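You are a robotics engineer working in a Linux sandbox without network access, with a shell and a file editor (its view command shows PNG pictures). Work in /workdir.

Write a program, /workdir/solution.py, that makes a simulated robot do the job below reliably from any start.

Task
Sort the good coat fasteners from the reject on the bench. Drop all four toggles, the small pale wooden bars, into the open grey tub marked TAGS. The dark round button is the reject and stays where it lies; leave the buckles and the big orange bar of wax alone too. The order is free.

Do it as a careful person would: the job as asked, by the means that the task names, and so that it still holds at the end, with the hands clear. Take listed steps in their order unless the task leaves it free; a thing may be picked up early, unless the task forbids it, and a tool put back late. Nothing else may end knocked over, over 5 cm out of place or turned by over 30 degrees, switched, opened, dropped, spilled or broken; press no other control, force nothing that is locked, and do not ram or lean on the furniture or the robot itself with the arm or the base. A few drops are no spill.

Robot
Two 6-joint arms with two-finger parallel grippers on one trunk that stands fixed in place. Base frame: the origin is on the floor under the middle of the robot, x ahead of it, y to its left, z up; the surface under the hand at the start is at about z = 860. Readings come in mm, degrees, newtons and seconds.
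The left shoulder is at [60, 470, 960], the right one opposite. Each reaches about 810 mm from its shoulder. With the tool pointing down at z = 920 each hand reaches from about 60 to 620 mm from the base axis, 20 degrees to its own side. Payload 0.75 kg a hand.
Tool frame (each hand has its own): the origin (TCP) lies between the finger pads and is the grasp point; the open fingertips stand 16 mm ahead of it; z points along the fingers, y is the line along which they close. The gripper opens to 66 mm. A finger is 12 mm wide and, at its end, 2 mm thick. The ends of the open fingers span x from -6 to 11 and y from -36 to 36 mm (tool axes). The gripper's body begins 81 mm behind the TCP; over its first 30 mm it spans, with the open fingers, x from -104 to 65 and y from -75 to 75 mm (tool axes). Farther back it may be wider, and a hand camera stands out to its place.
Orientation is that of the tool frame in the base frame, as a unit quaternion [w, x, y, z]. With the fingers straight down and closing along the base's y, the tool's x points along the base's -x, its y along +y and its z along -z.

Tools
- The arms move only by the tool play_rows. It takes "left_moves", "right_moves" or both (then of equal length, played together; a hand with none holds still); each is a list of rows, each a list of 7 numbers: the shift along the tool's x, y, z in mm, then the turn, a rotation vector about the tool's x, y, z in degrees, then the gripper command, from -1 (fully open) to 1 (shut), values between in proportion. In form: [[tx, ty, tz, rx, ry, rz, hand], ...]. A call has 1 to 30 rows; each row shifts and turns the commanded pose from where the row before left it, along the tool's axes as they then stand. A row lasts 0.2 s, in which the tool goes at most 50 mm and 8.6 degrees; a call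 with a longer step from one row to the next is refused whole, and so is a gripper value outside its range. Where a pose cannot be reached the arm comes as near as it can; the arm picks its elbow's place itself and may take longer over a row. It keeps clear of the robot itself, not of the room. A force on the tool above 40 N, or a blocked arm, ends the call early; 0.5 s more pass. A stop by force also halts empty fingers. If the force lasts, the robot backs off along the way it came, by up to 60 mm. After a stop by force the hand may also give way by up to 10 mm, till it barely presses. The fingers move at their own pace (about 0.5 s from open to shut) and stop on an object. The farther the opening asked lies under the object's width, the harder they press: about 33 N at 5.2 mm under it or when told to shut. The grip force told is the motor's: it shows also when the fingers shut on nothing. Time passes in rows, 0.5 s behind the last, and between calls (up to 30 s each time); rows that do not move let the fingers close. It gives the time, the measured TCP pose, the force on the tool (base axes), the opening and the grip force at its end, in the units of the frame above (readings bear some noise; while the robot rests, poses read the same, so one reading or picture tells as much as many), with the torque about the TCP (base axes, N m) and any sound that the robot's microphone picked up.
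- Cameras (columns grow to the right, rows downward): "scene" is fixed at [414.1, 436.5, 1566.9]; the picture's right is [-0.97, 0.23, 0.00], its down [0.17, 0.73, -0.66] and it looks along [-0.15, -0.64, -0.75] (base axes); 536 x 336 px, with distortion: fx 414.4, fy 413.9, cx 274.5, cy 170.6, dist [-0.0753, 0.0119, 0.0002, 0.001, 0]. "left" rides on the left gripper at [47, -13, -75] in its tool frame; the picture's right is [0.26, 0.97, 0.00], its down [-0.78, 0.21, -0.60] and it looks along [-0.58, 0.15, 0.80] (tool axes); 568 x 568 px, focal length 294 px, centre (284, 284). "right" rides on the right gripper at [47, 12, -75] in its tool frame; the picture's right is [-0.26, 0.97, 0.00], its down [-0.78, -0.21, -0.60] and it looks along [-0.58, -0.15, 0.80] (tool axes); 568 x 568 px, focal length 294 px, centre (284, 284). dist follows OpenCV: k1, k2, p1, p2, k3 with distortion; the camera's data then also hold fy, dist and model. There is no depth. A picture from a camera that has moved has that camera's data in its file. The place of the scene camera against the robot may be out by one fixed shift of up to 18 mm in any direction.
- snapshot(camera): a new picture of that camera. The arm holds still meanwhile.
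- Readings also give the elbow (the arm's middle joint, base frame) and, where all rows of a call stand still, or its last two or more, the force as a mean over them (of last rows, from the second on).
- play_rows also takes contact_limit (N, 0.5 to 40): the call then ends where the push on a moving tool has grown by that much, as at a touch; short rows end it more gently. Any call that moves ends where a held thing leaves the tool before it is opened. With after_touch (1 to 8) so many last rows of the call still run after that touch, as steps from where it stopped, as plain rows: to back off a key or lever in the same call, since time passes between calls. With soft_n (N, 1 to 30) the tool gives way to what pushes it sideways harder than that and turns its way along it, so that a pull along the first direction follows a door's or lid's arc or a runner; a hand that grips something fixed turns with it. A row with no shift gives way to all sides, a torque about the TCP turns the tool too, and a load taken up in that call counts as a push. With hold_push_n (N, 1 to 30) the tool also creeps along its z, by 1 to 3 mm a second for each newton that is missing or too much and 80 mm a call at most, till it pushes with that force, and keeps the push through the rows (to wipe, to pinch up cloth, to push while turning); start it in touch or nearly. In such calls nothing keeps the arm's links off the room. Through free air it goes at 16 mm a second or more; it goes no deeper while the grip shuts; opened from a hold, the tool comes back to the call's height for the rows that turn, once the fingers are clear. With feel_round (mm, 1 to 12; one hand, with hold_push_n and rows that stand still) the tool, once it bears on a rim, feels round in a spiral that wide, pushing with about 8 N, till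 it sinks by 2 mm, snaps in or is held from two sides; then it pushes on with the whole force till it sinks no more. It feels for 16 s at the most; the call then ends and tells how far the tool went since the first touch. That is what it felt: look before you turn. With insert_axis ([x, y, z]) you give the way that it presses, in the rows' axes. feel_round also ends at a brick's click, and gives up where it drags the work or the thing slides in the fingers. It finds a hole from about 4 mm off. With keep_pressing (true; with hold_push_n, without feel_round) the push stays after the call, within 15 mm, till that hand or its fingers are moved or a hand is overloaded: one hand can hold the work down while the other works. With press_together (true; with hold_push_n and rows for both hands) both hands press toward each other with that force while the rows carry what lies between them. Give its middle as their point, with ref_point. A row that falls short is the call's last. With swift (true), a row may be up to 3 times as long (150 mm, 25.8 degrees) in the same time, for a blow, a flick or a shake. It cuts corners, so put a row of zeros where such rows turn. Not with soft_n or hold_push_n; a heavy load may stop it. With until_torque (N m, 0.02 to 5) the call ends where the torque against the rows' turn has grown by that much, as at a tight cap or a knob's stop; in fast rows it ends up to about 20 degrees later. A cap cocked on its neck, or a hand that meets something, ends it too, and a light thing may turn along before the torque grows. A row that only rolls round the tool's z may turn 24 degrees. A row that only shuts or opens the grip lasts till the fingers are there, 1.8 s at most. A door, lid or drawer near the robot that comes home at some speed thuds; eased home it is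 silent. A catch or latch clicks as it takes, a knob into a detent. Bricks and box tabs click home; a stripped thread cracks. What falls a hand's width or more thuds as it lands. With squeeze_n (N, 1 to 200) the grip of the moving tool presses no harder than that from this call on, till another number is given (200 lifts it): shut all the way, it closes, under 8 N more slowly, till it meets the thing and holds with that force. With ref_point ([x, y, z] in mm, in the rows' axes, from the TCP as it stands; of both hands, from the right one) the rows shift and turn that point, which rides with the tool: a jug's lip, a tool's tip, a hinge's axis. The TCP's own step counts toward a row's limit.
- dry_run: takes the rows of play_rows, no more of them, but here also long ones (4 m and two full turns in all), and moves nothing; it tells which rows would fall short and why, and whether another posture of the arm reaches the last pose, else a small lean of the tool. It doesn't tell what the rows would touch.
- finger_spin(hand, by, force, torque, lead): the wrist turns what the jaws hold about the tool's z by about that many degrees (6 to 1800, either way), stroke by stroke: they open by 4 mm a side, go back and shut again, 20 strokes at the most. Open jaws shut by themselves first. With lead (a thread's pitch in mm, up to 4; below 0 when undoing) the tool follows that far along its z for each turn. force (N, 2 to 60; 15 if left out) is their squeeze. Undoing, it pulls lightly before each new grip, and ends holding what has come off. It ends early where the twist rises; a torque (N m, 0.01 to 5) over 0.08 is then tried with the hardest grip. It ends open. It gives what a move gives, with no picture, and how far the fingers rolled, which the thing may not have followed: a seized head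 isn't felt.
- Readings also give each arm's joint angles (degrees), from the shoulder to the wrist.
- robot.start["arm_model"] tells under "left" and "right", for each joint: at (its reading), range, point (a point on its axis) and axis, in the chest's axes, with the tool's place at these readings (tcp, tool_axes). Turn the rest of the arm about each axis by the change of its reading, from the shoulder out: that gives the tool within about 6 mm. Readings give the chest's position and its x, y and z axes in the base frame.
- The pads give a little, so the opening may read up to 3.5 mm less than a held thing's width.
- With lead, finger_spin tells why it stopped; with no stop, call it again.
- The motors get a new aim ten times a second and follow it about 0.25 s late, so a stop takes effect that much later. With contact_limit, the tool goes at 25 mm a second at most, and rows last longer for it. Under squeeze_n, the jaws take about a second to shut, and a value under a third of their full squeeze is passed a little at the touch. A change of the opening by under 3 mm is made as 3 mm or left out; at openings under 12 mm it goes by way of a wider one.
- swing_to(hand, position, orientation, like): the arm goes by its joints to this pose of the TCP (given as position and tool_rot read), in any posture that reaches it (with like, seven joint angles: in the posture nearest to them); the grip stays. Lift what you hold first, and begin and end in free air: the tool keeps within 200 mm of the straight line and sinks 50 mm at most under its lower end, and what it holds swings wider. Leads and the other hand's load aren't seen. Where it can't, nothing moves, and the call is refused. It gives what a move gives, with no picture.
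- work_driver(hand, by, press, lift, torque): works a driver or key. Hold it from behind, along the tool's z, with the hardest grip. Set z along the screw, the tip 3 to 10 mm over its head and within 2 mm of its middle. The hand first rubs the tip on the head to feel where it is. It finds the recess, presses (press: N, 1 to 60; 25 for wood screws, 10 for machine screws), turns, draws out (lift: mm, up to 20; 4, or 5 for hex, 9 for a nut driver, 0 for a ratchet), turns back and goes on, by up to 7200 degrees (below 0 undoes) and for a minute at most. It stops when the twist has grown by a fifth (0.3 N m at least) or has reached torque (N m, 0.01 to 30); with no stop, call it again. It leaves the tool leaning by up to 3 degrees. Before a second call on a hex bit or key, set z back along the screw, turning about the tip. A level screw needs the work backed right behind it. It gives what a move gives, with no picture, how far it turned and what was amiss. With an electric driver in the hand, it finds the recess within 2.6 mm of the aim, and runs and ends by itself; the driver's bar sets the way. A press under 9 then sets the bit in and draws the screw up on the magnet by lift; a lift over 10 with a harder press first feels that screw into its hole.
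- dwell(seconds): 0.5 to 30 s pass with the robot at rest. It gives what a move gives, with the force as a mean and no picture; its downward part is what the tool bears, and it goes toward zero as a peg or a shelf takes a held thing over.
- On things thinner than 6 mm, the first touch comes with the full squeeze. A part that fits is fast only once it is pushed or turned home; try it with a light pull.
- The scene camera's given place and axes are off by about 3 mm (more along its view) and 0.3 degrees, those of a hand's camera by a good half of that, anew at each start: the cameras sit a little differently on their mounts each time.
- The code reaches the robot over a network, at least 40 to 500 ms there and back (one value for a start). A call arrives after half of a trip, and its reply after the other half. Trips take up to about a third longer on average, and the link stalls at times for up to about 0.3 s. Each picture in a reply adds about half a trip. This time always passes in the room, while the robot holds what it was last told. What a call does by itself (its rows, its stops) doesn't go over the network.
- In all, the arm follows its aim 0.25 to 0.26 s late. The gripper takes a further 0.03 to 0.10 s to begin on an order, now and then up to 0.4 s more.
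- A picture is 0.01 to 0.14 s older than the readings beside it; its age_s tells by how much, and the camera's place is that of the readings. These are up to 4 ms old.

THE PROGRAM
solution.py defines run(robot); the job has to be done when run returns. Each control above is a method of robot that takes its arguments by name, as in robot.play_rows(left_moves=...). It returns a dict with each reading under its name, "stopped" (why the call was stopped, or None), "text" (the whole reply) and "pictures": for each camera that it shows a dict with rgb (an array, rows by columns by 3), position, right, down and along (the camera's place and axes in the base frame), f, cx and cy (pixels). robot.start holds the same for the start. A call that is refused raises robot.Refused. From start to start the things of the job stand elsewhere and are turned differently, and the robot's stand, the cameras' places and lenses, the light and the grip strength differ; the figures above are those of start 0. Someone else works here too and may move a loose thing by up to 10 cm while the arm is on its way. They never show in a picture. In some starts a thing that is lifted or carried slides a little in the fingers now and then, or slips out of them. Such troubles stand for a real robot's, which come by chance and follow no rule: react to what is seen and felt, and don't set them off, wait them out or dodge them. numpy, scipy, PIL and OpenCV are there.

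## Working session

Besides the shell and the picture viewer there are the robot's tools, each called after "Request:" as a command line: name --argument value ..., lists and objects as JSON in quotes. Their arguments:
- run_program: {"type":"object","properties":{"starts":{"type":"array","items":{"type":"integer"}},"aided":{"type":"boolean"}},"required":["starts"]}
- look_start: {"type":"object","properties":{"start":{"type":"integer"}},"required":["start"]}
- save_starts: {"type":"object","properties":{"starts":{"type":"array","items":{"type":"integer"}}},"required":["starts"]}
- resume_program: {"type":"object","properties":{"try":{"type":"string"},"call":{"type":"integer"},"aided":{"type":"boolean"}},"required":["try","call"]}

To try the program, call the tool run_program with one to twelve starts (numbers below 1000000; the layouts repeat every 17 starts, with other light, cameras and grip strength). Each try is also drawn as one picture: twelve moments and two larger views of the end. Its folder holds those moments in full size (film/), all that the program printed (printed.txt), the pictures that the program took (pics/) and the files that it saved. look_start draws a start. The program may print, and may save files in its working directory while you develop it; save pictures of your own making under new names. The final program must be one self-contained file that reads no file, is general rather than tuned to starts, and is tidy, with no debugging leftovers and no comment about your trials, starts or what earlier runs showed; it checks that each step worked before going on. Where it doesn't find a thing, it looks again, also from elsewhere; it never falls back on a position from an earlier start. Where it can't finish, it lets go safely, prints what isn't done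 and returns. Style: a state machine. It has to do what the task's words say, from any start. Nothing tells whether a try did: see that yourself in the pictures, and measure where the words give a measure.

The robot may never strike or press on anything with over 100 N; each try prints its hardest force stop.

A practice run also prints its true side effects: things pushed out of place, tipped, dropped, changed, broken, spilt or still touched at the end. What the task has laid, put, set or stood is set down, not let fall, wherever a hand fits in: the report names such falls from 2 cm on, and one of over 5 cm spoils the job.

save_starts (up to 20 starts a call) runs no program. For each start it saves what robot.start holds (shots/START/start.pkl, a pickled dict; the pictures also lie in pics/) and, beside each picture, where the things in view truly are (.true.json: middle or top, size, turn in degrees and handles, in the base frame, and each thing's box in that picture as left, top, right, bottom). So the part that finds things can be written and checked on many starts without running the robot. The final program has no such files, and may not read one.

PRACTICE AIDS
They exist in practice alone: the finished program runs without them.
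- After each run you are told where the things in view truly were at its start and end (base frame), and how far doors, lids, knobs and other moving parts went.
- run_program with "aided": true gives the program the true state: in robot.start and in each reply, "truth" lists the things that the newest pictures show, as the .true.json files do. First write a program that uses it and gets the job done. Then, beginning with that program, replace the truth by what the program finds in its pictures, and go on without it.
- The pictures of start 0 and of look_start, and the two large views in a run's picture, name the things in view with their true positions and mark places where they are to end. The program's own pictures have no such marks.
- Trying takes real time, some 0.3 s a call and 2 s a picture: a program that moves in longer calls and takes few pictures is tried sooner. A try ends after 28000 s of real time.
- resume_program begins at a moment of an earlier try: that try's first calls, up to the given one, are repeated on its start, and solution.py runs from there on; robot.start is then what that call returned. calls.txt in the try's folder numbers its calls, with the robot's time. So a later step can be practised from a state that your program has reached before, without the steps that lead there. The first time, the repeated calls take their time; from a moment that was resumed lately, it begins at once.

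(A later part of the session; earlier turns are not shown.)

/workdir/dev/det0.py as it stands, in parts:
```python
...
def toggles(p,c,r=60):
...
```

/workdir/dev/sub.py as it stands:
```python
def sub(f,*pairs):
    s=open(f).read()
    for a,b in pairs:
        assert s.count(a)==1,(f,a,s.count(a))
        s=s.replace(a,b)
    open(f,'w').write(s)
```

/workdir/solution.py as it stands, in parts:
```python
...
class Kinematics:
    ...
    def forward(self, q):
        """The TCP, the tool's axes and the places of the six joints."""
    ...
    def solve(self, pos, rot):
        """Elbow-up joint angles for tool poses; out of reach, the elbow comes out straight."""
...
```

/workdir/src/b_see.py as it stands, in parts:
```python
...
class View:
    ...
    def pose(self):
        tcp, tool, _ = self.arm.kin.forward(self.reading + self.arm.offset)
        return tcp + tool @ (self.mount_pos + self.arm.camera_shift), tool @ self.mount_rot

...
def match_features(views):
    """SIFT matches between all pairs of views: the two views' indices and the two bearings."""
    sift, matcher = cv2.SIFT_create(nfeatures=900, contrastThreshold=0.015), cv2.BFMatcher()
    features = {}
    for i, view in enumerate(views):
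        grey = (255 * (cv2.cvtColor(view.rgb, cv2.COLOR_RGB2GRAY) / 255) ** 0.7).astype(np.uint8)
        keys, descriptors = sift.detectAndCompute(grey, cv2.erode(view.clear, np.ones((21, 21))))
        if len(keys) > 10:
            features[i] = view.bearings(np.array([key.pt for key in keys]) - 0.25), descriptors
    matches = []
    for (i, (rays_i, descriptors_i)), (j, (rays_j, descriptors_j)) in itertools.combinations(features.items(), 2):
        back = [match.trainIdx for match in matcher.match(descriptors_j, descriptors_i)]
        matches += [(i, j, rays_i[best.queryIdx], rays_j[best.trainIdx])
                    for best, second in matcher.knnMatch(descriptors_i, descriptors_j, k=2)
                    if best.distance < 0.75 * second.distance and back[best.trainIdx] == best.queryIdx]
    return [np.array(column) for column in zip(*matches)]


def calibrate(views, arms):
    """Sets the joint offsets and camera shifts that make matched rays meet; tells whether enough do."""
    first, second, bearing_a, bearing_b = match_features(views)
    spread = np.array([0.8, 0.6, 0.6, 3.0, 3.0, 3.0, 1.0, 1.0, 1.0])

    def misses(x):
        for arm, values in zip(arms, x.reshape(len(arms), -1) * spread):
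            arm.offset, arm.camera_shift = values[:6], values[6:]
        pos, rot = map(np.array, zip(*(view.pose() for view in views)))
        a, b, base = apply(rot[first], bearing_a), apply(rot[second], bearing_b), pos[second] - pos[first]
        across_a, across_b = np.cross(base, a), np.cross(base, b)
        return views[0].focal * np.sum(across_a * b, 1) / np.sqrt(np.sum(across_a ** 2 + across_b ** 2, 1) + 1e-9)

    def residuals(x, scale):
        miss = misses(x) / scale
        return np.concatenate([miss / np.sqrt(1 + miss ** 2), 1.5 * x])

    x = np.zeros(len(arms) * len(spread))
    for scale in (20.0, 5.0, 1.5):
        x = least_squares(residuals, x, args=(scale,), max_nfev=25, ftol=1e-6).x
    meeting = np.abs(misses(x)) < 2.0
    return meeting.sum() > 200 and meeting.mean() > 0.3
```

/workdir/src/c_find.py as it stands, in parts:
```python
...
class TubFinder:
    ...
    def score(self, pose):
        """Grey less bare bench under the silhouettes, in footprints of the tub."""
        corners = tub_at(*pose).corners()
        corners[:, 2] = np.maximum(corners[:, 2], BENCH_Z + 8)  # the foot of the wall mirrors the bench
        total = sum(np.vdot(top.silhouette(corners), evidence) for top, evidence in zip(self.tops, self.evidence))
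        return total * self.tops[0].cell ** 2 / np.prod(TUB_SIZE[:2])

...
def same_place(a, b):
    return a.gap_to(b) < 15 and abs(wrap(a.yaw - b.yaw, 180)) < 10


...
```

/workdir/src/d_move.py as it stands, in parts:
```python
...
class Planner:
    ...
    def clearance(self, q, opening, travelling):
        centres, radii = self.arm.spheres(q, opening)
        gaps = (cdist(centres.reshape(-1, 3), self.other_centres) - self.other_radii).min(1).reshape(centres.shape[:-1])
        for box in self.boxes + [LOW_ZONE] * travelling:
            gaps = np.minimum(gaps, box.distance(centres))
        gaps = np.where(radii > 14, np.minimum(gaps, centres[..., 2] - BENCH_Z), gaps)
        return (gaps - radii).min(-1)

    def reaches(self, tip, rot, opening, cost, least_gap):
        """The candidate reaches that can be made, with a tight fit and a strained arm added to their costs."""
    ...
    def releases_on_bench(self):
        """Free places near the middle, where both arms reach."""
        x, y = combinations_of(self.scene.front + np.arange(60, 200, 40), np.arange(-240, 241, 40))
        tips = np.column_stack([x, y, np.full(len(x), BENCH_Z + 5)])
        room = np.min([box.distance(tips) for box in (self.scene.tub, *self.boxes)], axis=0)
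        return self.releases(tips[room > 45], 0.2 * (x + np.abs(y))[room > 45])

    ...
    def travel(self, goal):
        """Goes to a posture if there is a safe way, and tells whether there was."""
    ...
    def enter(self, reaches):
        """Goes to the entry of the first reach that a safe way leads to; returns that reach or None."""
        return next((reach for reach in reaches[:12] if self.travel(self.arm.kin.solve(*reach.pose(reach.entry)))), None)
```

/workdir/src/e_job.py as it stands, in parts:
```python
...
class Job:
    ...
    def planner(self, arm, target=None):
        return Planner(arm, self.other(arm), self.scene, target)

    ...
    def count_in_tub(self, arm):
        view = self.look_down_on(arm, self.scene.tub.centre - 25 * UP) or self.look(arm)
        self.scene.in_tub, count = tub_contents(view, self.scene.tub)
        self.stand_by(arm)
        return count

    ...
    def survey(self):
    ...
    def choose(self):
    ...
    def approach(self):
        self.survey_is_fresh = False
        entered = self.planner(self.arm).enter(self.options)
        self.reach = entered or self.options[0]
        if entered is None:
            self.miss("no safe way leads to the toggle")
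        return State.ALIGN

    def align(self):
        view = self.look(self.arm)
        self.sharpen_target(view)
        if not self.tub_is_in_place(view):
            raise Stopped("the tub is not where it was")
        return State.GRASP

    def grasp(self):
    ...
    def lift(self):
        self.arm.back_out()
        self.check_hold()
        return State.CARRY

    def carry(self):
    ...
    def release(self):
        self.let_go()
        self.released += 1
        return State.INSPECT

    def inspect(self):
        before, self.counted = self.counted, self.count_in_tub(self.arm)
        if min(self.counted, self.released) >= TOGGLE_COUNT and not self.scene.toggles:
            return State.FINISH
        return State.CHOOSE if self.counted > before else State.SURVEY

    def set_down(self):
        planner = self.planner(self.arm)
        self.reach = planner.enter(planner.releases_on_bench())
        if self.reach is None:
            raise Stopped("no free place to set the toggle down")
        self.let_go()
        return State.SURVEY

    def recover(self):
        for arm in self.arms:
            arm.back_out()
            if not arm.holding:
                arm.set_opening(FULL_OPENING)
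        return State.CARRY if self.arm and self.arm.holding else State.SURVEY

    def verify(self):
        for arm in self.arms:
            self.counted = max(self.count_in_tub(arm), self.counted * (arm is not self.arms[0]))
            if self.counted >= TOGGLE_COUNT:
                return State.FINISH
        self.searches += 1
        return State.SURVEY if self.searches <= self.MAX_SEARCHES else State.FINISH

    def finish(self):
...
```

```bash
cd /workdir && cat src/c_find.py
```

```text
# ---------------------------------------------------------------- finding toggles

@dataclass(eq=False)
class Toggle(Box):
    score: float = 0.0


def toggle_outline(yaw, gap):
    """Points a gap outside the edge of a toggle's top face, from its middle: one row of points for each yaw."""
    long, wide = TOGGLE_SIZE[:2] / 2 - 1 + gap
    half = [(along, wide) for along in np.linspace(-15, 15, 7)] + [(long, across) for across in (-2, 0, 2)]
    return np.vstack([half, np.negative(half)]) @ inverse(turn(UP, yaw)[..., :2, :2])


def edge_score(contrasts, axis=-1):
    """High only where the inside is brighter than the outside all the way round."""
    return 1 / np.mean(1 / np.clip(contrasts + 0.03, 0.01, 0.25), axis=axis) - 0.03


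def toggle_candidates(view):
    """Rough places and turns of bright bars with a dark seam."""
    top = TopView(view, BENCH_Z + TOGGLE_TOP, cell=2.0)
    bright = top.level > np.maximum(ndimage.uniform_filter(top.level, 11) + 0.03, -0.7)
    cells = np.argwhere(bright & ndimage.binary_erosion(top.wood))
    level, yaws = np.pad(top.level, 15, mode="edge"), np.arange(0.0, 180.0, 10.0)
    strides = [level.shape[1], 1]
    inner, outer = (np.round(toggle_outline(yaws, gap) / top.cell).astype(int) @ strides for gap in (-3.0, 3.0))
    index, level = (cells + 15) @ strides, level.ravel()
    scores = np.array([edge_score(level[index + a[:, None]] - level[index + b[:, None]], axis=0)
                       for a, b in zip(inner, outer)])
    best = np.zeros(top.level.shape)
    best[tuple(cells.T)] = scores.max(0)
    peaks = ((best == ndimage.maximum_filter(best, 7)) & (best > 0.06))[tuple(cells.T)]
    return zip(top.places(cells[peaks]), yaws[scores.argmax(0)[peaks]])


def fit_toggle(top, xy, yaw, steps):
    """The toggle whose top face best fits the picture near a rough pose, searched in ever finer steps."""
    dx, dy, dyaw = combinations_of(*[np.arange(-5, 6)] * 2, np.arange(-3, 4))
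    for step, swing in steps:
        places, yaws = xy + step * np.column_stack([dx, dy]), yaw + swing * dyaw
        inner, outer = (top.sample(top.level, places[:, None] + toggle_outline(yaws, gap)) for gap in (-2.0, 2.0))
        contrasts = np.clip(inner - outer, -0.3, 0.3)
        best = np.argmax(edge_score(contrasts) + 0.3 * contrasts.mean(-1))
        xy, yaw = places[best], yaws[best]
    return Toggle(np.append(xy, top.z - TOGGLE_TOP + TOGGLE_SIZE[2] / 2), TOGGLE_SIZE, yaw, edge_score(contrasts[best]))


def refit_toggle(view, toggle):
    """A known toggle as a close picture shows it; None if it is no longer there."""
    top = TopView(view, toggle.centre[2] - TOGGLE_SIZE[2] / 2 + TOGGLE_TOP, around(toggle, 45))
    fit = fit_toggle(top, toggle.centre[:2], toggle.yaw, ((2.0, 4.0), (0.4, 1.0)))
    face = fit.centre[:2] + toggle_outline(fit.yaw, -3.0)
    return fit if fit.score > 0.06 and top.sample(top.wood, face).mean() > 0.7 else None


def toggles_in(view, scene):
    """The toggles that one picture shows outside the tub."""
    eye, fits = view.pose()[0], []
    for xy, yaw in toggle_candidates(view):
        z = scene.ground(xy) + TOGGLE_TOP
        xy = eye[:2] + (xy - eye[:2]) * (eye[2] - z) / (eye[2] - BENCH_Z - TOGGLE_TOP)
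        top = TopView(view, z, (xy - 85, xy + 85))
        fit = fit_toggle(top, xy, yaw, ((0.7, 2.5),))
        # The bench seen through a buckle's window has a toggle's shape, but is darker than the bench beyond the buckle.
        framed = any(box.covers(fit.centre, 4) for box in scene.clutter)
        ring_gap, lead = (45.0, 0.03) if framed else (22.0, -0.05)
        face, seam, ring = (fit.centre[:2] + toggle_outline(fit.yaw, gap) for gap in (-3.0, 2.0, ring_gap))
        levels = top.sample(top.level, face)
        plain = levels.std() < 0.09 and top.sample(top.wood, face).mean() > 0.9
        pale = levels.mean() > max(np.percentile(top.sample(top.level, ring), 70) + lead, -0.6)
        in_sight = top.sample(top.seen, seam).mean() > 0.8 and np.linalg.norm(eye - fit.centre) < 540
        if fit.score > 0.1 and plain and pale and in_sight and scene.is_loose(fit, eye):
            fits.append(fit)
    return [a for a in fits if not any(b.score > a.score and b.gap_to(a) < 9 for b in fits)]


def find_toggles(views, scene):
    """Toggles that several pictures agree on, the best attested first."""
    sightings = [toggle for view in views for toggle in toggles_in(view, scene)]
    found = []
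    while sightings:
        groups = [[b for b in sightings if a.gap_to(b) < 11 and abs(wrap(a.yaw - b.yaw, 180)) < 20] for a in sightings]
        group = max(groups, key=lambda members: sum(member.score for member in members))
        best = max(group, key=lambda member: member.score)
        toggle = Toggle(np.median([member.centre for member in group], axis=0), TOGGLE_SIZE, best.yaw, best.score)
        sightings = [other for other in sightings if other not in group and toggle.distance(other.centre) > 6]
        if len(group) >= (4 if any(box.covers(toggle.centre, 4) for box in scene.clutter) else 2):
            found.append(toggle)
    return found[:TOGGLE_COUNT]


# ---------------------------------------------------------------- finding the tub and the surroundings

def tub_at(x, y, yaw):
    return Box(np.array([x, y, BENCH_Z + TUB_SIZE[2] / 2]), TUB_SIZE, yaw)


class TubFinder:
    """Looks for the pose in which the tub's silhouettes cover much grey and little bare bench."""
    STEPS = np.vstack([np.eye(3), -np.eye(3)])

    def __init__(self, views, scene):
        area = ((scene.front + 6, -400.0), (scene.front + 520, 400.0))
        self.last = scene.tub
        self.tops, self.evidence = [TopView(view, BENCH_Z, area, cell=2.0) for view in views], []
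        for top in self.tops:
            machines = np.any([top.silhouette(box.corners()) for box in (scene.plate, *scene.machines)], axis=0)
            grey = top.grey + 0.5 * (top.dark & ~machines)
            # The opening takes out the tub's label and the toggles in it, which have the bench's colour.
            bare = cv2.morphologyEx(top.wood.astype(np.uint8), cv2.MORPH_OPEN, np.ones((9, 9)))
            self.evidence.append(grey.astype(np.float32) - bare)

    def score(self, pose):
        """Grey less bare bench under the silhouettes, in footprints of the tub."""
        corners = tub_at(*pose).corners()
        corners[:, 2] = np.maximum(corners[:, 2], BENCH_Z + 8)  # the foot of the wall mirrors the bench
        total = sum(np.vdot(top.silhouette(corners), evidence) for top, evidence in zip(self.tops, self.evidence))
        return total * self.tops[0].cell ** 2 / np.prod(TUB_SIZE[:2])

    def climb(self, pose, steps):
        best = self.score(pose)
        for step in steps:
            while True:
                score, nearby = max(((self.score(p), p) for p in pose + step * self.STEPS), key=lambda pair: pair[0])
                if score <= best:
                    break
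                best, pose = score, nearby
        return best, pose

    def search(self):
        """The best pose and its score."""
        greyness = ndimage.uniform_filter(np.sum(self.evidence, axis=0), 55, mode="constant")
        seed = self.tops[0].places(np.unravel_index(np.argmax(greyness), greyness.shape))
        seeds = [np.append(seed, yaw) for yaw in (0, 45, 90, 135)]
        if self.last:
            seeds.append(np.append(self.last.centre[:2], self.last.yaw))
        starts = [self.climb(pose, (12.0, 6.0)) for pose in seeds]
        score, pose = self.climb(max(starts, key=lambda pair: pair[0])[1], (3.0, 1.5, 0.7))
        return tub_at(*pose), score


def same_place(a, b):
    return a.gap_to(b) < 15 and abs(wrap(a.yaw - b.yaw, 180)) < 10


def tub_contents(view, tub):
    """Boxes round the patches of wood on the tub's floor, and how many toggles they make."""
    top = TopView(view, BENCH_Z + TUB_WALL + TOGGLE_TOP, around(tub, 100))
    inside = Box(tub.centre, tub.size - [10, 10, 0], tub.yaw).corners()
    rim, floor = inside[inside[:, 2] > tub.centre[2]], inside[inside[:, 2] < tub.centre[2]]
    wood = top.silhouette(rim) & top.silhouette(floor) & top.wood
    wood = cv2.morphologyEx(wood, cv2.MORPH_OPEN, np.ones((5, 5)))
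    labels, count = ndimage.label(wood)
    areas = np.bincount(labels.ravel(), minlength=count + 1)[1:] / np.prod(TOGGLE_SIZE[:2])
    return top.blobs(wood, BENCH_Z, BENCH_Z + 15), int(np.sum(np.maximum(np.round(areas / 1.15), areas > 0.3)))


class BenchMap:
    """The bench as most pictures show it."""

    def __init__(self, views):
        tops = [TopView(view, BENCH_Z + 6, cell=2.0) for view in views]
        near = np.array([top.seen & (np.linalg.norm(top.points - top.eye, axis=-1) < 550) for top in tops])
        self.grid, self.known = tops[0], near.sum(0) > 1
        self.level = np.ma.median(np.ma.array([top.level for top in tops], mask=~near), axis=0).filled(0.0)
        self.wood = np.sum(near & [top.wood for top in tops], axis=0) > 0.4 * near.sum(0)

    def front(self):
        """The x at which the bench begins."""
        share = self.wood.sum(1) / np.maximum(self.known.sum(1), 1)
        return self.grid.places((np.argmax(share > 0.6), 0))[0]

    def plate_corner(self):
        """The near left corner of the polisher's black foot plate, or None."""
        kernel = np.zeros((121, 121), np.float32)
        kernel[61:64, :60], kernel[57:60, :60] = 1, -1
        kernel[61:, 57:60], kernel[61:, 62:65] = 1, -1
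        dark = (self.level < -1.0).astype(np.float32)
        match = cv2.filter2D(dark, -1, kernel) / np.maximum(kernel, 0).sum()
        cell = np.unravel_index(np.argmax(match), match.shape)
        return np.append(self.grid.places(cell), BENCH_Z) if match[cell] > 0.55 else None

    def clutter(self, front, known_boxes):
        """Boxes round what else lies on the bench: the button, the buckles and the taller bar of wax."""
        odd = self.known & (~self.wood | (self.level < ndimage.percentile_filter(self.level, 80, size=15) - 0.45))
        odd &= (self.grid.points[..., 0] > front + 8) & (self.grid.points[..., 0] < front + 330)
        for box in known_boxes:
            odd &= box.distance(self.grid.points) > (32 if box.size[2] > 20 else 6)
        odd = cv2.morphologyEx(odd.astype(np.uint8), cv2.MORPH_CLOSE, np.ones((3, 3)))
        low, tall = (self.grid.blobs(odd, BENCH_Z, BENCH_Z + height) for height in (10, 35))
        return [b if max(a.size[:2]) > 90 else a for a, b in zip(low, tall) if min(a.size[:2]) > 19]


def find_cleaner(views):
    """A box round the ultrasonic cleaner and its dials, from its blue lid; None if no picture shows it."""
    tops = [TopView(view, BENCH_Z + CLEANER_HEIGHT, ((350.0, 100.0), (800.0, 800.0)), cell=4.0) for view in views]
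    lid = ndimage.binary_opening(np.sum([top.blue for top in tops], axis=0) > 1, iterations=2)
    if lid.sum() < 150:
        return None
    x, y = tops[0].points[lid].min(0)[:2]
    return Box.between((x - 45, y - 20, BENCH_Z), (x + 220, y + 280, BENCH_Z + CLEANER_HEIGHT + 35))


class Scene:
    """What is known of the bench. Until it has been seen, its whole back counts as built up."""

    def __init__(self):
        self.front = self.plate = self.tub = None
        self.machines = [Box.between((445, -900, BENCH_Z), (1000, 900, BENCH_Z + 235))]
        self.toggles, self.clutter, self.in_tub = [], [], []

    def read(self, views):
        """Takes in a survey; tells whether it showed the bench, the polisher and the tub."""
        bench = BenchMap(views)
        if self.plate is None:
            corner = bench.plate_corner()
            if corner is None:
                return False
            self.front, self.plate = bench.front(), Box.between(corner + (0, -370, 0), corner + (256, 0, 8))
            polisher = Box.between(corner + (29, -355, 0), corner + (240, -9, 232))
            self.machines = [polisher, *filter(None, [find_cleaner(views)])]
        if not self.locate_tub(views):
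            return False
        self.clutter = bench.clutter(self.front, [self.plate, self.tub, *self.machines])
        self.toggles = find_toggles(views, self)
        return True

    def locate_tub(self, views):
        """Tells whether the pictures show the tub. What lay in it is forgotten if it has moved."""
        tub, score = TubFinder(views, self).search()
        if score < 2.0:
            return False
        if self.tub is None or not same_place(tub, self.tub):
            self.in_tub = []
        self.tub = tub
        return True

    def tub_seems_in_place(self, views):
        finder = TubFinder(views, self)
        tub, score = finder.search()
        return score > 0.4 and (same_place(tub, self.tub) or finder.score((*self.tub.centre[:2], self.tub.yaw)) > 0.93 * score)

    def supports(self, point):
        """The flat things that a toggle at this point would lie on."""
        return [box for box in (self.plate, *self.clutter) if box.size[2] < 15 and box.covers(point)]

    def ground(self, xy):
        return BENCH_Z + max((box.size[2] for box in self.supports(np.append(xy, BENCH_Z))), default=0)

    def is_loose(self, toggle, eye):
        """Whether a sighting is on the open bench, and neither in a machine nor seen through the tub's mouth."""
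        mouth = eye + (toggle.centre - eye) * (eye[2] - BENCH_Z - TUB_SIZE[2]) / (eye[2] - toggle.centre[2])
        enclosed = any(box.covers(toggle.centre, -3) for box in (self.tub, *self.machines))
        return toggle.centre[0] > self.front - 5 and not enclosed and not self.tub.covers(mouth)

    def tub_walls(self):
        walls = []
        for axis, side in itertools.product((0, 1), (-1, 1)):
            size, shift = TUB_SIZE.copy(), np.zeros(3)
            size[axis], shift[axis] = TUB_WALL + 4, side * (TUB_SIZE[axis] - TUB_WALL) / 2
            walls.append(Box(self.tub.world(shift), size, self.tub.yaw))
        return walls

    def obstacles(self, target=None):
        """Everything to keep clear of; a toggle that is to be taken, and what it lies on, do not count."""
        boxes = [OVERHEAD, self.plate, *self.machines, *self.clutter, *self.toggles, *self.in_tub]
        exempt = [None, target, *(self.supports(target.centre) if target else [])]
        return [box for box in boxes + (self.tub_walls() if self.tub else []) if box not in exempt]
```

```bash
cd /workdir && cat src/d_move.py
```

```text
# ---------------------------------------------------------------- moving

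class Stopped(Exception):
    """A move ended early or no safe way was found for it."""


@dataclass(eq=False)
class Reach:
    """A tool pose low on the bench or in the tub, entered and left along the fingers."""
    tip: np.ndarray
    rot: np.ndarray
    opening: float
    cost: float = 0.0

    def pose(self, height):
        """The TCP and the tool's axes with the fingertips this much higher."""
        ahead = self.rot[..., 2]
        return self.tip - ahead * (TIP_REACH + height / -ahead[..., 2])[..., None], self.rot

    @property
    def entry(self):
        """The height from which the hand may travel."""
        return TRAVEL_Z - self.tip[..., 2]

    def carried_along(self, old, new):
        """The same reach for a toggle that has turned out to lie a little differently."""
        spin = turn(UP, wrap(new.yaw - old.yaw, 180))
        return replace(self, tip=new.centre + spin @ (self.tip - old.centre), rot=spin @ self.rot)


def hand_spheres(opening):
    """Spheres round the fingers and the hand, with a margin that grows toward the wrist."""
    z, half, thickness = (np.interp([15, 10, 4, -3, -11, -20, -30, -42, -56, -70], FINGER[::-1, 0], column)
                          for column in FINGER[::-1].T)
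    radius = thickness / 2
    spheres = np.vstack([*(np.column_stack([end * (half - radius), side * (opening / 2 + radius), z, radius])
                           for end in (-1, 0, 1) for side in (-1, 1)), HAND])
    spheres[:, 3] += np.minimum(2.5 + 0.08 * (TIP_REACH - spheres[:, 2]), 12)
    return spheres


def strain(q):
    """A cost for a nearly straight elbow, at which joint friction reads as a large force on the tool."""
    return 0.6 * np.maximum(56 - q[..., 2], 0) + 7 * np.maximum(44 - q[..., 2], 0)


class Arm:
    """One arm. Postures are true joint angles: the readings plus the calibrated offsets."""
    FRICTION_LAG = np.array([0.2, 0.9, 0.45, 0.3, 0.3, 0.3])

    def __init__(self, robot, name):
        self.robot, self.name, self.side = robot, name, 1 if name == "left" else -1
        start = robot.start
        self.kin = Kinematics(start["arm_model"][name], start["chest position"], start["chest axes"])
        self.offset, self.camera_shift, self.lag = np.zeros(6), np.zeros(3), np.zeros(6)
        self.ordered_opening, self.load = FULL_OPENING, np.zeros((0, 4))
        self.note(start)

    def note(self, reply):
        self.reading = np.array(reply[f"{self.name}_joint angles"])[Kinematics.JOINTS]
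        self.read_z = reply[f"{self.name}_position"][2]
        self.opening = reply[f"{self.name}_grip_width"]

    @property
    def joints(self):
        return self.reading + self.offset

    @property
    def holding(self):
        return self.ordered_opening == 0 and self.opening > 5

    def here(self):
        tcp, tool, _ = self.kin.forward(self.joints)
        return Reach(tcp + TIP_REACH * tool[:, 2], tool, self.opening)

    def bearing_to(self, point):
        """The compass angle from the shoulder to a point."""
        return angle_about(UP, X_AXIS, point - self.kin.points[1])

    def spheres(self, q, opening):
        """Centres and radii of spheres round the hand, what it holds and the forearm."""
        tcp, tool, joints = self.kin.forward(q)
        hand = np.vstack([hand_spheres(opening), self.load])
        shares = np.linspace(0, 0.85, 6)[:, None]
        forearm = (1 - shares) * joints[..., 2:3, :] + shares * joints[..., 4:5, :]
        centres = np.concatenate([tcp[..., None, :] + hand[:, :3] @ inverse(tool), forearm], axis=-2)
        return centres, np.append(hand[:, 3], np.full(len(shares), 55.0))

    def steps(self, postures, length):
        """The way through postures, cut into steps of this length at most."""
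        way = [postures[0]]
        for a, b in itertools.pairwise(postures):
            tcp, tool, _ = self.kin.forward(np.linspace(a, b, 9))
            shift = np.linalg.norm(np.diff(tcp, axis=0), axis=1).max()
            swing = np.degrees(Rotation.from_matrix(inverse(tool[:-1]) @ tool[1:]).magnitude().max())
            way.extend(np.linspace(a, b, 2 + int(8 * max(shift / length, swing / 5.0)))[1:])
        return np.array(way)

    def play(self, rows):
        rows = np.column_stack([rows, np.full(len(rows), 1 - 2 * self.ordered_opening / FULL_OPENING)])
        for first in range(0, len(rows), 30):
            try:
                reply = self.robot.play_rows(**{f"{self.name}_moves": rows[first:first + 30].tolist()})
            except self.robot.Refused as refusal:
                raise Stopped(f"the {self.name} arm refused a move: {refusal}") from refusal
            self.note(reply)
            if reply["stopped"]:
                self.lag = np.zeros(6)
                raise Stopped(f"the {self.name} arm stopped: {reply['stopped']}")

    def follow(self, postures, step=25.0):
        """Goes through postures, leading each joint by the lag that its friction causes."""
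        way = self.steps([self.joints, *postures], step) - self.offset
        aims = [way[0] + self.lag]
        for change, q in zip(np.diff(way, axis=0), way[1:]):
            self.lag = np.clip(self.lag + np.clip(4 * change, -1.2, 1.2), -self.FRICTION_LAG, self.FRICTION_LAG)
            aims.append(q + self.lag)
        tcp, tool, _ = self.kin.forward(aims)
        back = inverse(tool[:-1])
        turns = Rotation.from_matrix(back @ tool[1:]).as_rotvec(degrees=True)
        self.play(np.column_stack([apply(back, np.diff(tcp, axis=0)), turns]))

    def settle(self, goal, tolerance):
        """Corrects the posture until the TCP is within the tolerance of the goal."""
        for corrections_left in range(4, -1, -1):
            miss = np.linalg.norm(self.kin.forward(self.joints)[0] - self.kin.forward(goal)[0])
            if miss < tolerance or not corrections_left:
                break
            self.follow([goal], step=12.0)
        if miss > tolerance + 8:
            raise Stopped(f"the {self.name} arm stays {miss:.0f} mm off its goal")

    def glide(self, reach, height):
        """Goes along the reach's line to a height over its end."""
        now = self.here().tip[2] - reach.tip[2]
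        heights = np.linspace(now, height, 2 + int(abs(height - now) / 20))[1:]
        self.follow(self.kin.solve(*reach.pose(heights)), step=10.0)

    def back_out(self):
        """Rises a little, which the shoulder is slow to do, and then draws back along the fingers to travel height."""
        here = self.here()
        if here.entry > 8:
            raised = replace(here, tip=here.tip + min(here.entry, 16) * UP)
            self.follow([self.kin.solve(*raised.pose(0.0))], step=6.0)
            self.glide(raised, raised.entry + 3)

    def nudge(self, distance):
        self.play([[0, 0, distance, 0, 0, 0]])

    def touch_down(self, reach):
        """Creeps on until the fingertips come to rest on the bench, and eases off again."""
        heights = [self.read_z]
        while len(heights) < 16 and self.here().tip[2] > reach.tip[2] - 9:
            self.nudge(2.0)
            heights.append(self.read_z)
            patience = 2 if self.here().tip[2] < reach.tip[2] + 8 else 4
            if len(heights) > patience and heights[-1 - patience] - heights[-1] < 1.2:
                self.nudge(-2.0 * patience - 1)
                return

    def set_opening(self, opening):
        self.ordered_opening = min(opening, FULL_OPENING)
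        self.play(np.zeros((4, 6)))
        if not self.holding:
            self.load = np.zeros((0, 4))


class Planner:
    """Finds poses and ways for one arm that keep clear of the scene and of the other arm."""

    def __init__(self, arm, other_arm, scene, target=None):
        self.arm, self.scene, self.boxes = arm, scene, scene.obstacles(target)
        centres, radii = other_arm.spheres(other_arm.joints, other_arm.opening)
        self.other_centres = np.vstack([centres[radii > 30], other_arm.here().pose(25.0)[0]])
        self.other_radii = np.append(radii[radii > 30], 65.0) + 15

    def clearance(self, q, opening, travelling):
        centres, radii = self.arm.spheres(q, opening)
        gaps = (cdist(centres.reshape(-1, 3), self.other_centres) - self.other_radii).min(1).reshape(centres.shape[:-1])
        for box in self.boxes + [LOW_ZONE] * travelling:
            gaps = np.minimum(gaps, box.distance(centres))
        gaps = np.where(radii > 14, np.minimum(gaps, centres[..., 2] - BENCH_Z), gaps)
        return (gaps - radii).min(-1)

    def reaches(self, tip, rot, opening, cost, least_gap):
        """The candidate reaches that can be made, with a tight fit and a strained arm added to their costs."""
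        every = Reach(tip, rot, opening)
        q = np.array([self.arm.kin.solve(*every.pose(share * every.entry)) for share in (0, 0.3, 0.6, 1)])
        able = np.flatnonzero(self.arm.kin.comfortable(q).all(0))
        if not len(able):
            return []
        q = q[:, able]
        gap = np.min([self.clearance(level, opening, False) for level in q[:-1]], axis=0)
        free = (gap > least_gap) & (self.clearance(q[-1], FULL_OPENING, True) > 0)
        cost = (cost[able] + 6 * np.maximum(7 - gap, 0) + 20 * np.maximum(-gap, 0)
                + strain(q).max(0) + 0.05 * np.abs(q[0, :, 5] - self.arm.joints[5]))
        return [Reach(tip[i], rot[i], opening, c) for i, c in zip(able[free], cost[free])]

    def grasps(self, toggle):
        """Ways to take a toggle, across it or by its ends, the best first."""
        found = []
        for quarter, opening, play, penalty in ((0, 38, 9, 0), (0, 26, 9, 15), (90, 62, 3, 45), (90, 54, 3, 60)):
            half, pitch, roll, aside = combinations_of((0, 180), np.arange(-45, 46, 7.5), (-9, 0, 9), (-1, 0, 1))
            rot = tool_axes(toggle.yaw + quarter + half) @ turn(Y_AXIS, pitch) @ turn(X_AXIS, roll)
            lowest = 6 * np.abs(rot[:, 2, 0]) + opening / 2 * np.abs(rot[:, 2, 1])
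            tip = toggle.centre + rot[..., 2] * ((TOGGLE_SIZE[2] / 2 - lowest) / -rot[:, 2, 2])[:, None]
            tip += play * aside[:, None] * unit(rot[..., 0] * (1, 1, 0))
            cost = penalty + 0.8 * np.abs(pitch) + np.abs(roll) * opening / 10 + 45 * np.abs(aside)
            found += self.reaches(tip, rot, opening, cost, least_gap=-7)
        return sorted(found, key=lambda reach: reach.cost)

    def releases(self, tips, cost):
        """Ways to let go with the fingertips at one of these points, the best first."""
        which, yaw, lean = combinations_of(np.arange(len(tips)), np.arange(0, 360, 20), np.arange(0, 51, 10))
        rot = tool_axes(yaw, lean, self.arm.bearing_to(tips[which]))
        opening = (self.arm.opening if self.arm.holding else TOGGLE_SIZE[1]) + 14
        found = self.reaches(tips[which], rot, opening, cost[which] + 0.5 * lean, least_gap=-2)
        return sorted(found, key=lambda reach: reach.cost)

    def releases_in_tub(self):
        x, y, height = combinations_of((-34, -12, 12, 34), (-20, 0, 20), (17, 30, 45, 72))
        tips = self.scene.tub.world(np.column_stack([x, y, height - TUB_SIZE[2] / 2]))
        floor = tips * (1, 1, 0) + BENCH_Z * UP
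        crowding = sum(np.maximum(24 - box.distance(floor), 0) for box in self.scene.in_tub)
        return self.releases(tips, 2.5 * height + 1.5 * crowding + np.hypot(x, y) * (height - 17) / 60)

    def releases_on_bench(self):
        """Free places near the middle, where both arms reach."""
        x, y = combinations_of(self.scene.front + np.arange(60, 200, 40), np.arange(-240, 241, 40))
        tips = np.column_stack([x, y, np.full(len(x), BENCH_Z + 5)])
        room = np.min([box.distance(tips) for box in (self.scene.tub, *self.boxes)], axis=0)
        return self.releases(tips[room > 45], 0.2 * (x + np.abs(y))[room > 45])

    def viewpoints(self, target):
        """Postures from which the hand's camera looks down on a point past the fingers, the steepest first."""
        yaw, tilt, aside = combinations_of(np.arange(0, 360, 20), np.arange(0, 41, 8), (-20, 0, 20))
        sight = tool_axes(yaw, tilt, self.arm.bearing_to(target))
        rot = sight @ turn(X_AXIS, aside) @ turn(Y_AXIS, 12)
        q = self.arm.kin.solve(target - 245 * sight[..., 2] - rot @ HAND_CAMERA, rot)
        able = self.arm.kin.comfortable(q) & (self.clearance(q, FULL_OPENING, True) > 5)
        cost = tilt + strain(q) + 0.2 * np.abs(aside) + 0.03 * np.abs(q - self.arm.joints).sum(1)
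        return q[able][np.argsort(cost[able])]

    def detours(self, q):
        """Postures higher, nearer to the robot and farther to the arm's own side than this one."""
        tcp, tool, _ = self.arm.kin.forward(q)
        shifts = np.column_stack(combinations_of((0, -50, -120), (0, 80 * self.arm.side), (0, 50, 120)))[1:]
        nearby = self.arm.kin.solve(tcp + shifts, tool)
        return [q, *nearby[self.arm.kin.comfortable(nearby)]]

    def route(self, goal):
        """Postures that lead to the goal, or None. A held toggle stays over the bench."""
        arm, start = self.arm, self.arm.joints
        opening = arm.opening if arm.holding else FULL_OPENING
        least_gap = min(self.clearance(start, opening, True), 0) - 1
        least_x = min(arm.kin.forward([start, goal])[0][:, 0].min(), self.scene.front + 40) - 5 if arm.holding else 0

        def free(a, b):
            way = arm.steps([a, b], 12.0)
            return self.clearance(way, opening, True).min() > least_gap and arm.kin.forward(way)[0][:, 0].min() > least_x

        if free(start, goal):
            return [goal]
        exits, entries = ([q for q in self.detours(end) if free(end, q)] for end in (start, goal))
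        ways = sorted(([start, a, b, goal] for a in exits for b in entries),
                      key=lambda way: np.linalg.norm(np.diff(arm.kin.forward(way)[0], axis=0), axis=1).sum())
        return next((way[1:] for way in ways if free(*way[1:3])), None)

    def travel(self, goal):
        """Goes to a posture if there is a safe way, and tells whether there was."""
        opening = self.arm.opening if self.arm.holding else FULL_OPENING
        way = self.route(goal) if self.clearance(goal, opening, True) > 0 else None
        if way is not None:
            self.arm.follow(way)
            self.arm.settle(goal, 10.0)
        return way is not None

    def enter(self, reaches):
        """Goes to the entry of the first reach that a safe way leads to; returns that reach or None."""
        return next((reach for reach in reaches[:12] if self.travel(self.arm.kin.solve(*reach.pose(reach.entry)))), None)
```

```bash
cd /workdir && cat src/e_job.py; cat dev/shim.py; cat dev/build.sh
```

```text
# ---------------------------------------------------------------- the job

class State(Enum):
    SURVEY = auto()
    CHOOSE = auto()
    APPROACH = auto()
    ALIGN = auto()
    GRASP = auto()
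    LIFT = auto()
    CARRY = auto()
    RELEASE = auto()
    INSPECT = auto()
    SET_DOWN = auto()
    RECOVER = auto()
    VERIFY = auto()
    FINISH = auto()
    DONE = auto()


class Job:
    """The state machine: each state is a method that does one step, checks it and names the next state."""
    MAX_SURVEYS = 16
    MAX_SEARCHES = 3
    MAX_STOPS = 25
    # Survey poses: x, distance from the middle line, z, and the turn and lean toward the middle.
    SURVEY_POSES = np.array([(280, 330, 1130, 0, 0), (370, 280, 1130, 0, 0), (370, 220, 1130, 80, 0),
                             (360, 150, 1130, 45, 0), (370, 160, 1120, 0, 5), (370, 60, 1120, 0, 22),
                             (300, 90, 1120, 0, 5), (300, 150, 1130, -40, 0), (300, 200, 1190, 0, 12)], float)

    def __init__(self, robot):
        self.robot, self.scene = robot, Scene()
        self.arms = [Arm(robot, "right"), Arm(robot, "left")]
        self.arm = self.target = self.reach = None
        self.options, self.misses = [], []
        self.calibrated = self.survey_is_fresh = False
        self.surveys = self.searches = self.stops = self.released = self.counted = 0
        self.random = np.random.default_rng(0)

    def run(self):
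        state = State.SURVEY
        while state is not State.DONE and self.stops <= self.MAX_STOPS + 3:
            try:
                state = getattr(self, state.name.lower())()
            except Stopped as reason:
                print(f"{state.name}: {reason}")
                self.stops += 1
                state = State.RECOVER if self.stops < self.MAX_STOPS else State.FINISH
        if self.counted >= TOGGLE_COUNT and not self.scene.toggles:
            print("All four toggles are in the tub.")
        else:
            print(f"Not done: {self.counted} of {TOGGLE_COUNT} toggles were seen in the tub, "
                  f"{len(self.scene.toggles)} on the bench.")

    # -- helpers

    def other(self, arm):
        return self.arms[arm is self.arms[0]]

    def planner(self, arm, target=None):
        return Planner(arm, self.other(arm), self.scene, target)

    def look(self, arm):
        return View(self.robot.snapshot(camera=arm.name)["pictures"][arm.name], arm, self.other(arm))

    def stand_by(self, arm):
        """Takes an arm to its own side, with its camera on the tub."""
        place = np.array([280.0, 320.0 * arm.side, 1120.0])
        sight = (self.scene.tub.centre if self.scene.tub else np.array([430.0, 0.0, BENCH_Z])) - place
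        azimuth = angle_about(UP, X_AXIS, sight)
        lean = np.degrees(np.arccos(-unit(sight)[2])) - 15
        if not self.planner(arm).travel(arm.kin.solve(place, tool_axes(azimuth, lean, azimuth))):
            print(f"The {arm.name} arm finds no safe way to its side and stays where it is.")

    def tour(self, arm):
        """Pictures of the bench from an arm's survey poses, which differ a little each time."""
        views = []
        for pose in self.SURVEY_POSES:
            x, y, z, yaw, lean = pose + (self.surveys > 1) * self.random.uniform(-1, 1, 5) * (15, 30, 5, 15, 0)
            place = np.array([x, y * arm.side, z])
            goal = arm.kin.solve(place, tool_axes(-yaw * arm.side, lean, arm.bearing_to(place)))
            if arm.kin.comfortable(goal) and self.planner(arm).travel(goal):
                views.append(self.look(arm))
        self.stand_by(arm)
        return views

    def look_down_on(self, arm, point):
        """A picture from above a point, or None if the arm cannot get one."""
        planner = self.planner(arm)
        return self.look(arm) if any(planner.travel(q) for q in planner.viewpoints(point)[:6]) else None

    def search(self, arm):
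        """Pictures from above of the places that the tub and the machines may hide from the survey."""
        points = self.scene.tub.centre + turn(UP, np.arange(0, 360, 60) + 20 * self.searches) @ (120, 0, -30)
        views = [self.look_down_on(arm, point) for point in points]
        self.stand_by(arm)
        return list(filter(None, views))

    def count_in_tub(self, arm):
        view = self.look_down_on(arm, self.scene.tub.centre - 25 * UP) or self.look(arm)
        self.scene.in_tub, count = tub_contents(view, self.scene.tub)
        self.stand_by(arm)
        return count

    def misses_at(self, toggle):
        return [rot for place, rot in self.misses if toggle.distance(place) < 12]

    def miss(self, reason):
        """Notes a failed attempt, so that the next one at this place is made differently."""
        self.misses.append((self.target.centre, self.reach.rot))
        raise Stopped(reason)

    def sharpen_target(self, view):
        """Moves the grasp onto the toggle as a close picture shows it. Surveys that insist on it outvote the picture."""
        toggle = refit_toggle(view, self.target)
        if toggle:
            self.reach = self.reach.carried_along(self.target, toggle)
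            self.target.centre, self.target.yaw = toggle.centre, toggle.yaw
        elif len(self.misses_at(self.target)) < 2:
            self.miss("the toggle is not where it was")

    def tub_is_in_place(self, close_view):
        """The idle hand has a look; in doubt it looks from all round and finds the tub anew."""
        helper, before = self.other(self.arm), self.scene.tub
        views = [close_view, self.look(helper)]
        if self.scene.tub_seems_in_place(views):
            return True
        return self.scene.locate_tub(views + self.tour(helper)) and same_place(self.scene.tub, before)

    def check_hold(self):
        if not self.arm.holding:
            raise Stopped("the toggle has slipped out of the fingers")

    def let_go(self):
        for height in (max(self.reach.entry - 20, 0), self.reach.entry / 3, 0):
            self.arm.glide(self.reach, height)
        self.check_hold()
        self.arm.set_opening(self.reach.opening)
        self.arm.back_out()
        self.arm.set_opening(FULL_OPENING)

    # -- states

    def survey(self):
        if self.surveys == self.MAX_SURVEYS:
            return State.FINISH
        self.surveys += 1
        for arm in self.arms:
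            arm.ordered_opening = FULL_OPENING
            self.stand_by(arm)
        views = [view for arm in self.arms for view in self.tour(arm)]
        if self.searches:
            views += [view for arm in self.arms for view in self.search(arm)]
        self.calibrated = self.calibrated or calibrate(views, self.arms)
        self.survey_is_fresh = self.calibrated and self.scene.read(views)
        return State.CHOOSE if self.survey_is_fresh else State.SURVEY

    def choose(self):
        if not self.scene.toggles:
            return State.VERIFY if self.survey_is_fresh else State.SURVEY
        plans = []
        for arm in self.arms:
            releases = self.planner(arm).releases_in_tub()
            delivery = releases[0].cost / 2 if releases else 500
            for toggle in self.scene.toggles:
                grasps, missed = self.planner(arm, toggle).grasps(toggle), self.misses_at(toggle)
                for grasp in grasps:
                    grasp.cost += sum(60 for rot in missed if np.trace(rot.T @ grasp.rot) > 2.6)
                grasps.sort(key=lambda grasp: grasp.cost)
                if grasps and len(missed) < 6:
                    plans.append((grasps[0].cost + delivery + 100 * len(missed), arm, toggle, grasps))
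        if not plans:
            self.searches += 1
            return State.SURVEY if self.searches < self.MAX_SEARCHES else State.VERIFY
        _, self.arm, self.target, self.options = min(plans, key=lambda plan: plan[0])
        return State.APPROACH

    def approach(self):
        self.survey_is_fresh = False
        entered = self.planner(self.arm).enter(self.options)
        self.reach = entered or self.options[0]
        if entered is None:
            self.miss("no safe way leads to the toggle")
        return State.ALIGN

    def align(self):
        view = self.look(self.arm)
        self.sharpen_target(view)
        if not self.tub_is_in_place(view):
            raise Stopped("the tub is not where it was")
        return State.GRASP

    def grasp(self):
        arm = self.arm
        arm.set_opening(self.reach.opening)
        arm.glide(self.reach, 60.0)
        arm.glide(self.reach, 34.0)
        self.sharpen_target(self.look(arm))
        arm.glide(self.reach, 22.0)
        arm.glide(self.reach, 12.0)
        arm.touch_down(self.reach)
        arm.set_opening(0)
        expected = TOGGLE_SIZE[0] if self.reach.opening > TOGGLE_SIZE[0] else TOGGLE_SIZE[1]
        if abs(arm.opening - (expected - 1)) > 5:
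            width = arm.opening
            arm.set_opening(self.reach.opening)
            self.miss(f"the fingers shut to {width:.0f} mm, which is no toggle")
        tcp, tool = arm.here().pose(0.0)
        axis = self.target.world(np.outer(np.linspace(-14, 14, 5), X_AXIS))
        arm.load = np.column_stack([(axis - tcp) @ tool, np.full(len(axis), 9.0)])
        self.scene.toggles.remove(self.target)
        return State.LIFT

    def lift(self):
        self.arm.back_out()
        self.check_hold()
        return State.CARRY

    def carry(self):
        planner = self.planner(self.arm)
        self.reach = planner.enter(planner.releases_in_tub())
        self.check_hold()
        if self.reach is None:
            return State.SET_DOWN
        if not self.tub_is_in_place(self.look(self.arm)):
            raise Stopped("the tub is not where it was")
        return State.RELEASE

    def release(self):
        self.let_go()
        self.released += 1
        return State.INSPECT

    def inspect(self):
        before, self.counted = self.counted, self.count_in_tub(self.arm)
        if min(self.counted, self.released) >= TOGGLE_COUNT and not self.scene.toggles:
            return State.FINISH
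        return State.CHOOSE if self.counted > before else State.SURVEY

    def set_down(self):
        planner = self.planner(self.arm)
        self.reach = planner.enter(planner.releases_on_bench())
        if self.reach is None:
            raise Stopped("no free place to set the toggle down")
        self.let_go()
        return State.SURVEY

    def recover(self):
        for arm in self.arms:
            arm.back_out()
            if not arm.holding:
                arm.set_opening(FULL_OPENING)
        return State.CARRY if self.arm and self.arm.holding else State.SURVEY

    def verify(self):
        for arm in self.arms:
            self.counted = max(self.count_in_tub(arm), self.counted * (arm is not self.arms[0]))
            if self.counted >= TOGGLE_COUNT:
                return State.FINISH
        self.searches += 1
        return State.SURVEY if self.searches <= self.MAX_SEARCHES else State.FINISH

    def finish(self):
        for arm in self.arms:
            if arm.holding:
                self.set_down()
            arm.back_out()
            arm.set_opening(FULL_OPENING)
            self.stand_by(arm)
        return State.DONE


def run(robot):
    Job(robot).run()


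# ---- DEV SHIM
import pickle, time
_run = run
def run(robot):
    LOG = []
    class R:
        start, Refused = robot.start, robot.Refused
        def play_rows(s, **k):
            r = robot.play_rows(**k); LOG.append(('rows', k, {a: b for a, b in r.items() if a != 'pictures'})); s.clock = r.get('clock'); return r
        def snapshot(s, **k):
            r = robot.snapshot(**k); LOG.append(('snap', k, r)); return r
    rr = R(); rr.clock = 0
    job = Job(rr); trace = []
    def hook(name):
        f = getattr(job, name)
        def g():
            LOG.append(('state', name, None)); t = time.process_time()
            try: return f()
            finally:
                x = ''
                if name == 'survey': x = '%d' % len(job.scene.toggles)
                if name == 'approach': x = '%s %s o%d c%d l%d' % (job.arm.name[0], job.target.centre[:2].round().astype(int).tolist(), job.reach.opening, job.reach.cost, np.degrees(np.arccos(min(1, -job.reach.rot[2, 2]))))
                if name == 'grasp': x = 'z%.1f w%.1f' % (job.arm.here().tip[2] - job.reach.tip[2], job.arm.opening)
                if name == 'carry' and job.reach: x = 'h%d l%d' % (job.reach.tip[2] - 860, np.degrees(np.arccos(min(1, -job.reach.rot[2, 2]))))
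                if name in ('inspect', 'verify'): x = '%d' % job.counted
                if name not in ('choose', 'align', 'lift', 'release'): trace.append(name[:4] + '(' + x + ')')
                LOG.append(('info', name, pickle.dumps(dict(cal=[(a.offset, a.camera_shift) for a in job.arms], reach=job.reach and vars(job.reach), toggles=[vars(b) for b in job.scene.toggles], tub=job.scene.tub and vars(job.scene.tub), cpu=time.process_time() - t))))
        setattr(job, name, g)
    for st in State:
        if st is not State.DONE: hook(st.name.lower())
    try: job.run()
    finally:
        print(' '.join(trace), 't=%s' % rr.clock)
        pickle.dump((robot.start, LOG), open('log.pkl', 'wb'))
cd /workdir; cat src/*.py > solution.py; [ "$1" = final ] || cat dev/shim.py >> solution.py; python -c "import ast;ast.parse(open('solution.py').read())"; wc -l solution.py
```

```bash
cd /workdir && cat dev/sub.py && python - <<'EOF'
import sys; sys.path.insert(0,'dev')
from sub import sub
sub('src/b_see.py',
 ("""    return [np.array(column) for column in zip(*matches)]
""","""    return matches
"""),
 ("""    first, second, bearing_a, bearing_b = match_features(views)
""","""    matches = match_features(views)
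    if len(matches) < 200:
        return False
    first, second, bearing_a, bearing_b = map(np.array, zip(*matches))
"""))
sub('src/c_find.py',
 ("""        return score > 0.4 and (same_place(tub, self.tub) or finder.score((*self.tub.centre[:2], self.tub.yaw)) > 0.93 * score)
""","""        known_score = finder.score((*self.tub.centre[:2], self.tub.yaw))
        return score > 0.4 and (same_place(tub, self.tub) or known_score > 0.93 * score)
"""))
sub('src/d_move.py',
 ('''"""Rises a little, which the shoulder is slow to do, and then draws back along the fingers to travel height."""''',
  '''"""Rises straight off the surface, then draws back along the fingers to travel height."""'''),
 ("""            return self.clearance(way, opening, True).min() > least_gap and arm.kin.forward(way)[0][:, 0].min() > least_x
""","""            over_bench = arm.kin.forward(way)[0][:, 0].min() > least_x
            return over_bench and self.clearance(way, opening, True).min() > least_gap
"""),
 ("""        return next((reach for reach in reaches[:12] if self.travel(self.arm.kin.solve(*reach.pose(reach.entry)))), None)
""","""        for reach in reaches[:12]:
            if self.travel(self.arm.kin.solve(*reach.pose(reach.entry))):
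                return reach
        return None
"""))
sub('src/e_job.py',
 ("""        for arm in self.arms:
            self.counted = max(self.count_in_tub(arm), self.counted * (arm is not self.arms[0]))
""","""        self.counted = 0
        for arm in self.arms:
            self.counted = max(self.counted, self.count_in_tub(arm))
"""),
 ("""        self.arm = self.target = self.reach = None
""","""        self.arm = self.target = self.reach = self.pick_up = None
"""),
 ("""        self.scene.toggles.remove(self.target)
""","""        self.scene.toggles.remove(self.target)
        self.pick_up = self.reach
"""),
 ("""        self.reach = planner.enter(planner.releases_on_bench())
""","""        self.reach = planner.enter(planner.releases_on_bench()) or planner.enter([self.pick_up])
"""),
 ("""    def survey(self):
""",'''    def survey(self):
        """Both hands look over the bench; the first good survey also calibrates the arms."""
'''),
 ("""    def choose(self):
""",'''    def choose(self):
        """Picks the toggle, arm and grasp that are easiest now."""
'''),
 ("""    def approach(self):
""",'''    def approach(self):
        """Brings the hand over the toggle."""
'''),
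 ("""    def align(self):
""",'''    def align(self):
        """Checks that the toggle and the tub are still there."""
'''),
 ("""    def grasp(self):
""",'''    def grasp(self):
        """Goes down with one more look, shuts the fingers and checks the width between them."""
'''),
 ("""    def lift(self):
""",'''    def lift(self):
        """Takes the toggle up to travel height."""
'''),
 ("""    def carry(self):
""",'''    def carry(self):
        """Brings the toggle over the tub and checks that the tub is still there."""
'''),
 ("""    def release(self):
""",'''    def release(self):
        """Lowers the toggle into the tub and lets go."""
'''),
 ("""    def inspect(self):
""",'''    def inspect(self):
        """Checks that the tub holds one toggle more."""
'''),
 ("""    def set_down(self):
""",'''    def set_down(self):
        """Lays a toggle that cannot be delivered where both arms reach it, or else back where it was."""
'''),
 ("""    def recover(self):
""",'''    def recover(self):
        """Gets the hands clear after a stop, a miss or a slip."""
'''),
 ("""    def verify(self):
""",'''    def verify(self):
        """With nothing left to fetch, counts the toggles in the tub; if any are missing, the search widens."""
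'''),
 ("""    def finish(self):
""",'''    def finish(self):
        """Leaves both hands empty, open and clear of the bench."""
'''),
)
EOF
awk 'length>120{print FILENAME": "FNR": "length}' src/*.py; bash dev/build.sh; python -m pyflakes solution.py 2>&1 | head
```

```text
def sub(f,*pairs):
    s=open(f).read()
    for a,b in pairs:
        assert s.count(a)==1,(f,a,s.count(a))
        s=s.replace(a,b)
    open(f,'w').write(s)
src/e_job.py: 115: 121
1203 solution.py
python3.13: No module named pyflakes
```

```bash
cd /workdir && python - <<'EOF'
import sys; sys.path.insert(0,'dev')
from sub import sub
sub('src/e_job.py',
 ('''"""Moves the grasp onto the toggle as a close picture shows it. Surveys that insist on it outvote the picture."""''',
  '''"""Moves the grasp onto the toggle as a close picture shows it. Repeated surveys outvote the picture."""'''))
EOF
bash dev/build.sh
```

```text
1203 solution.py
```

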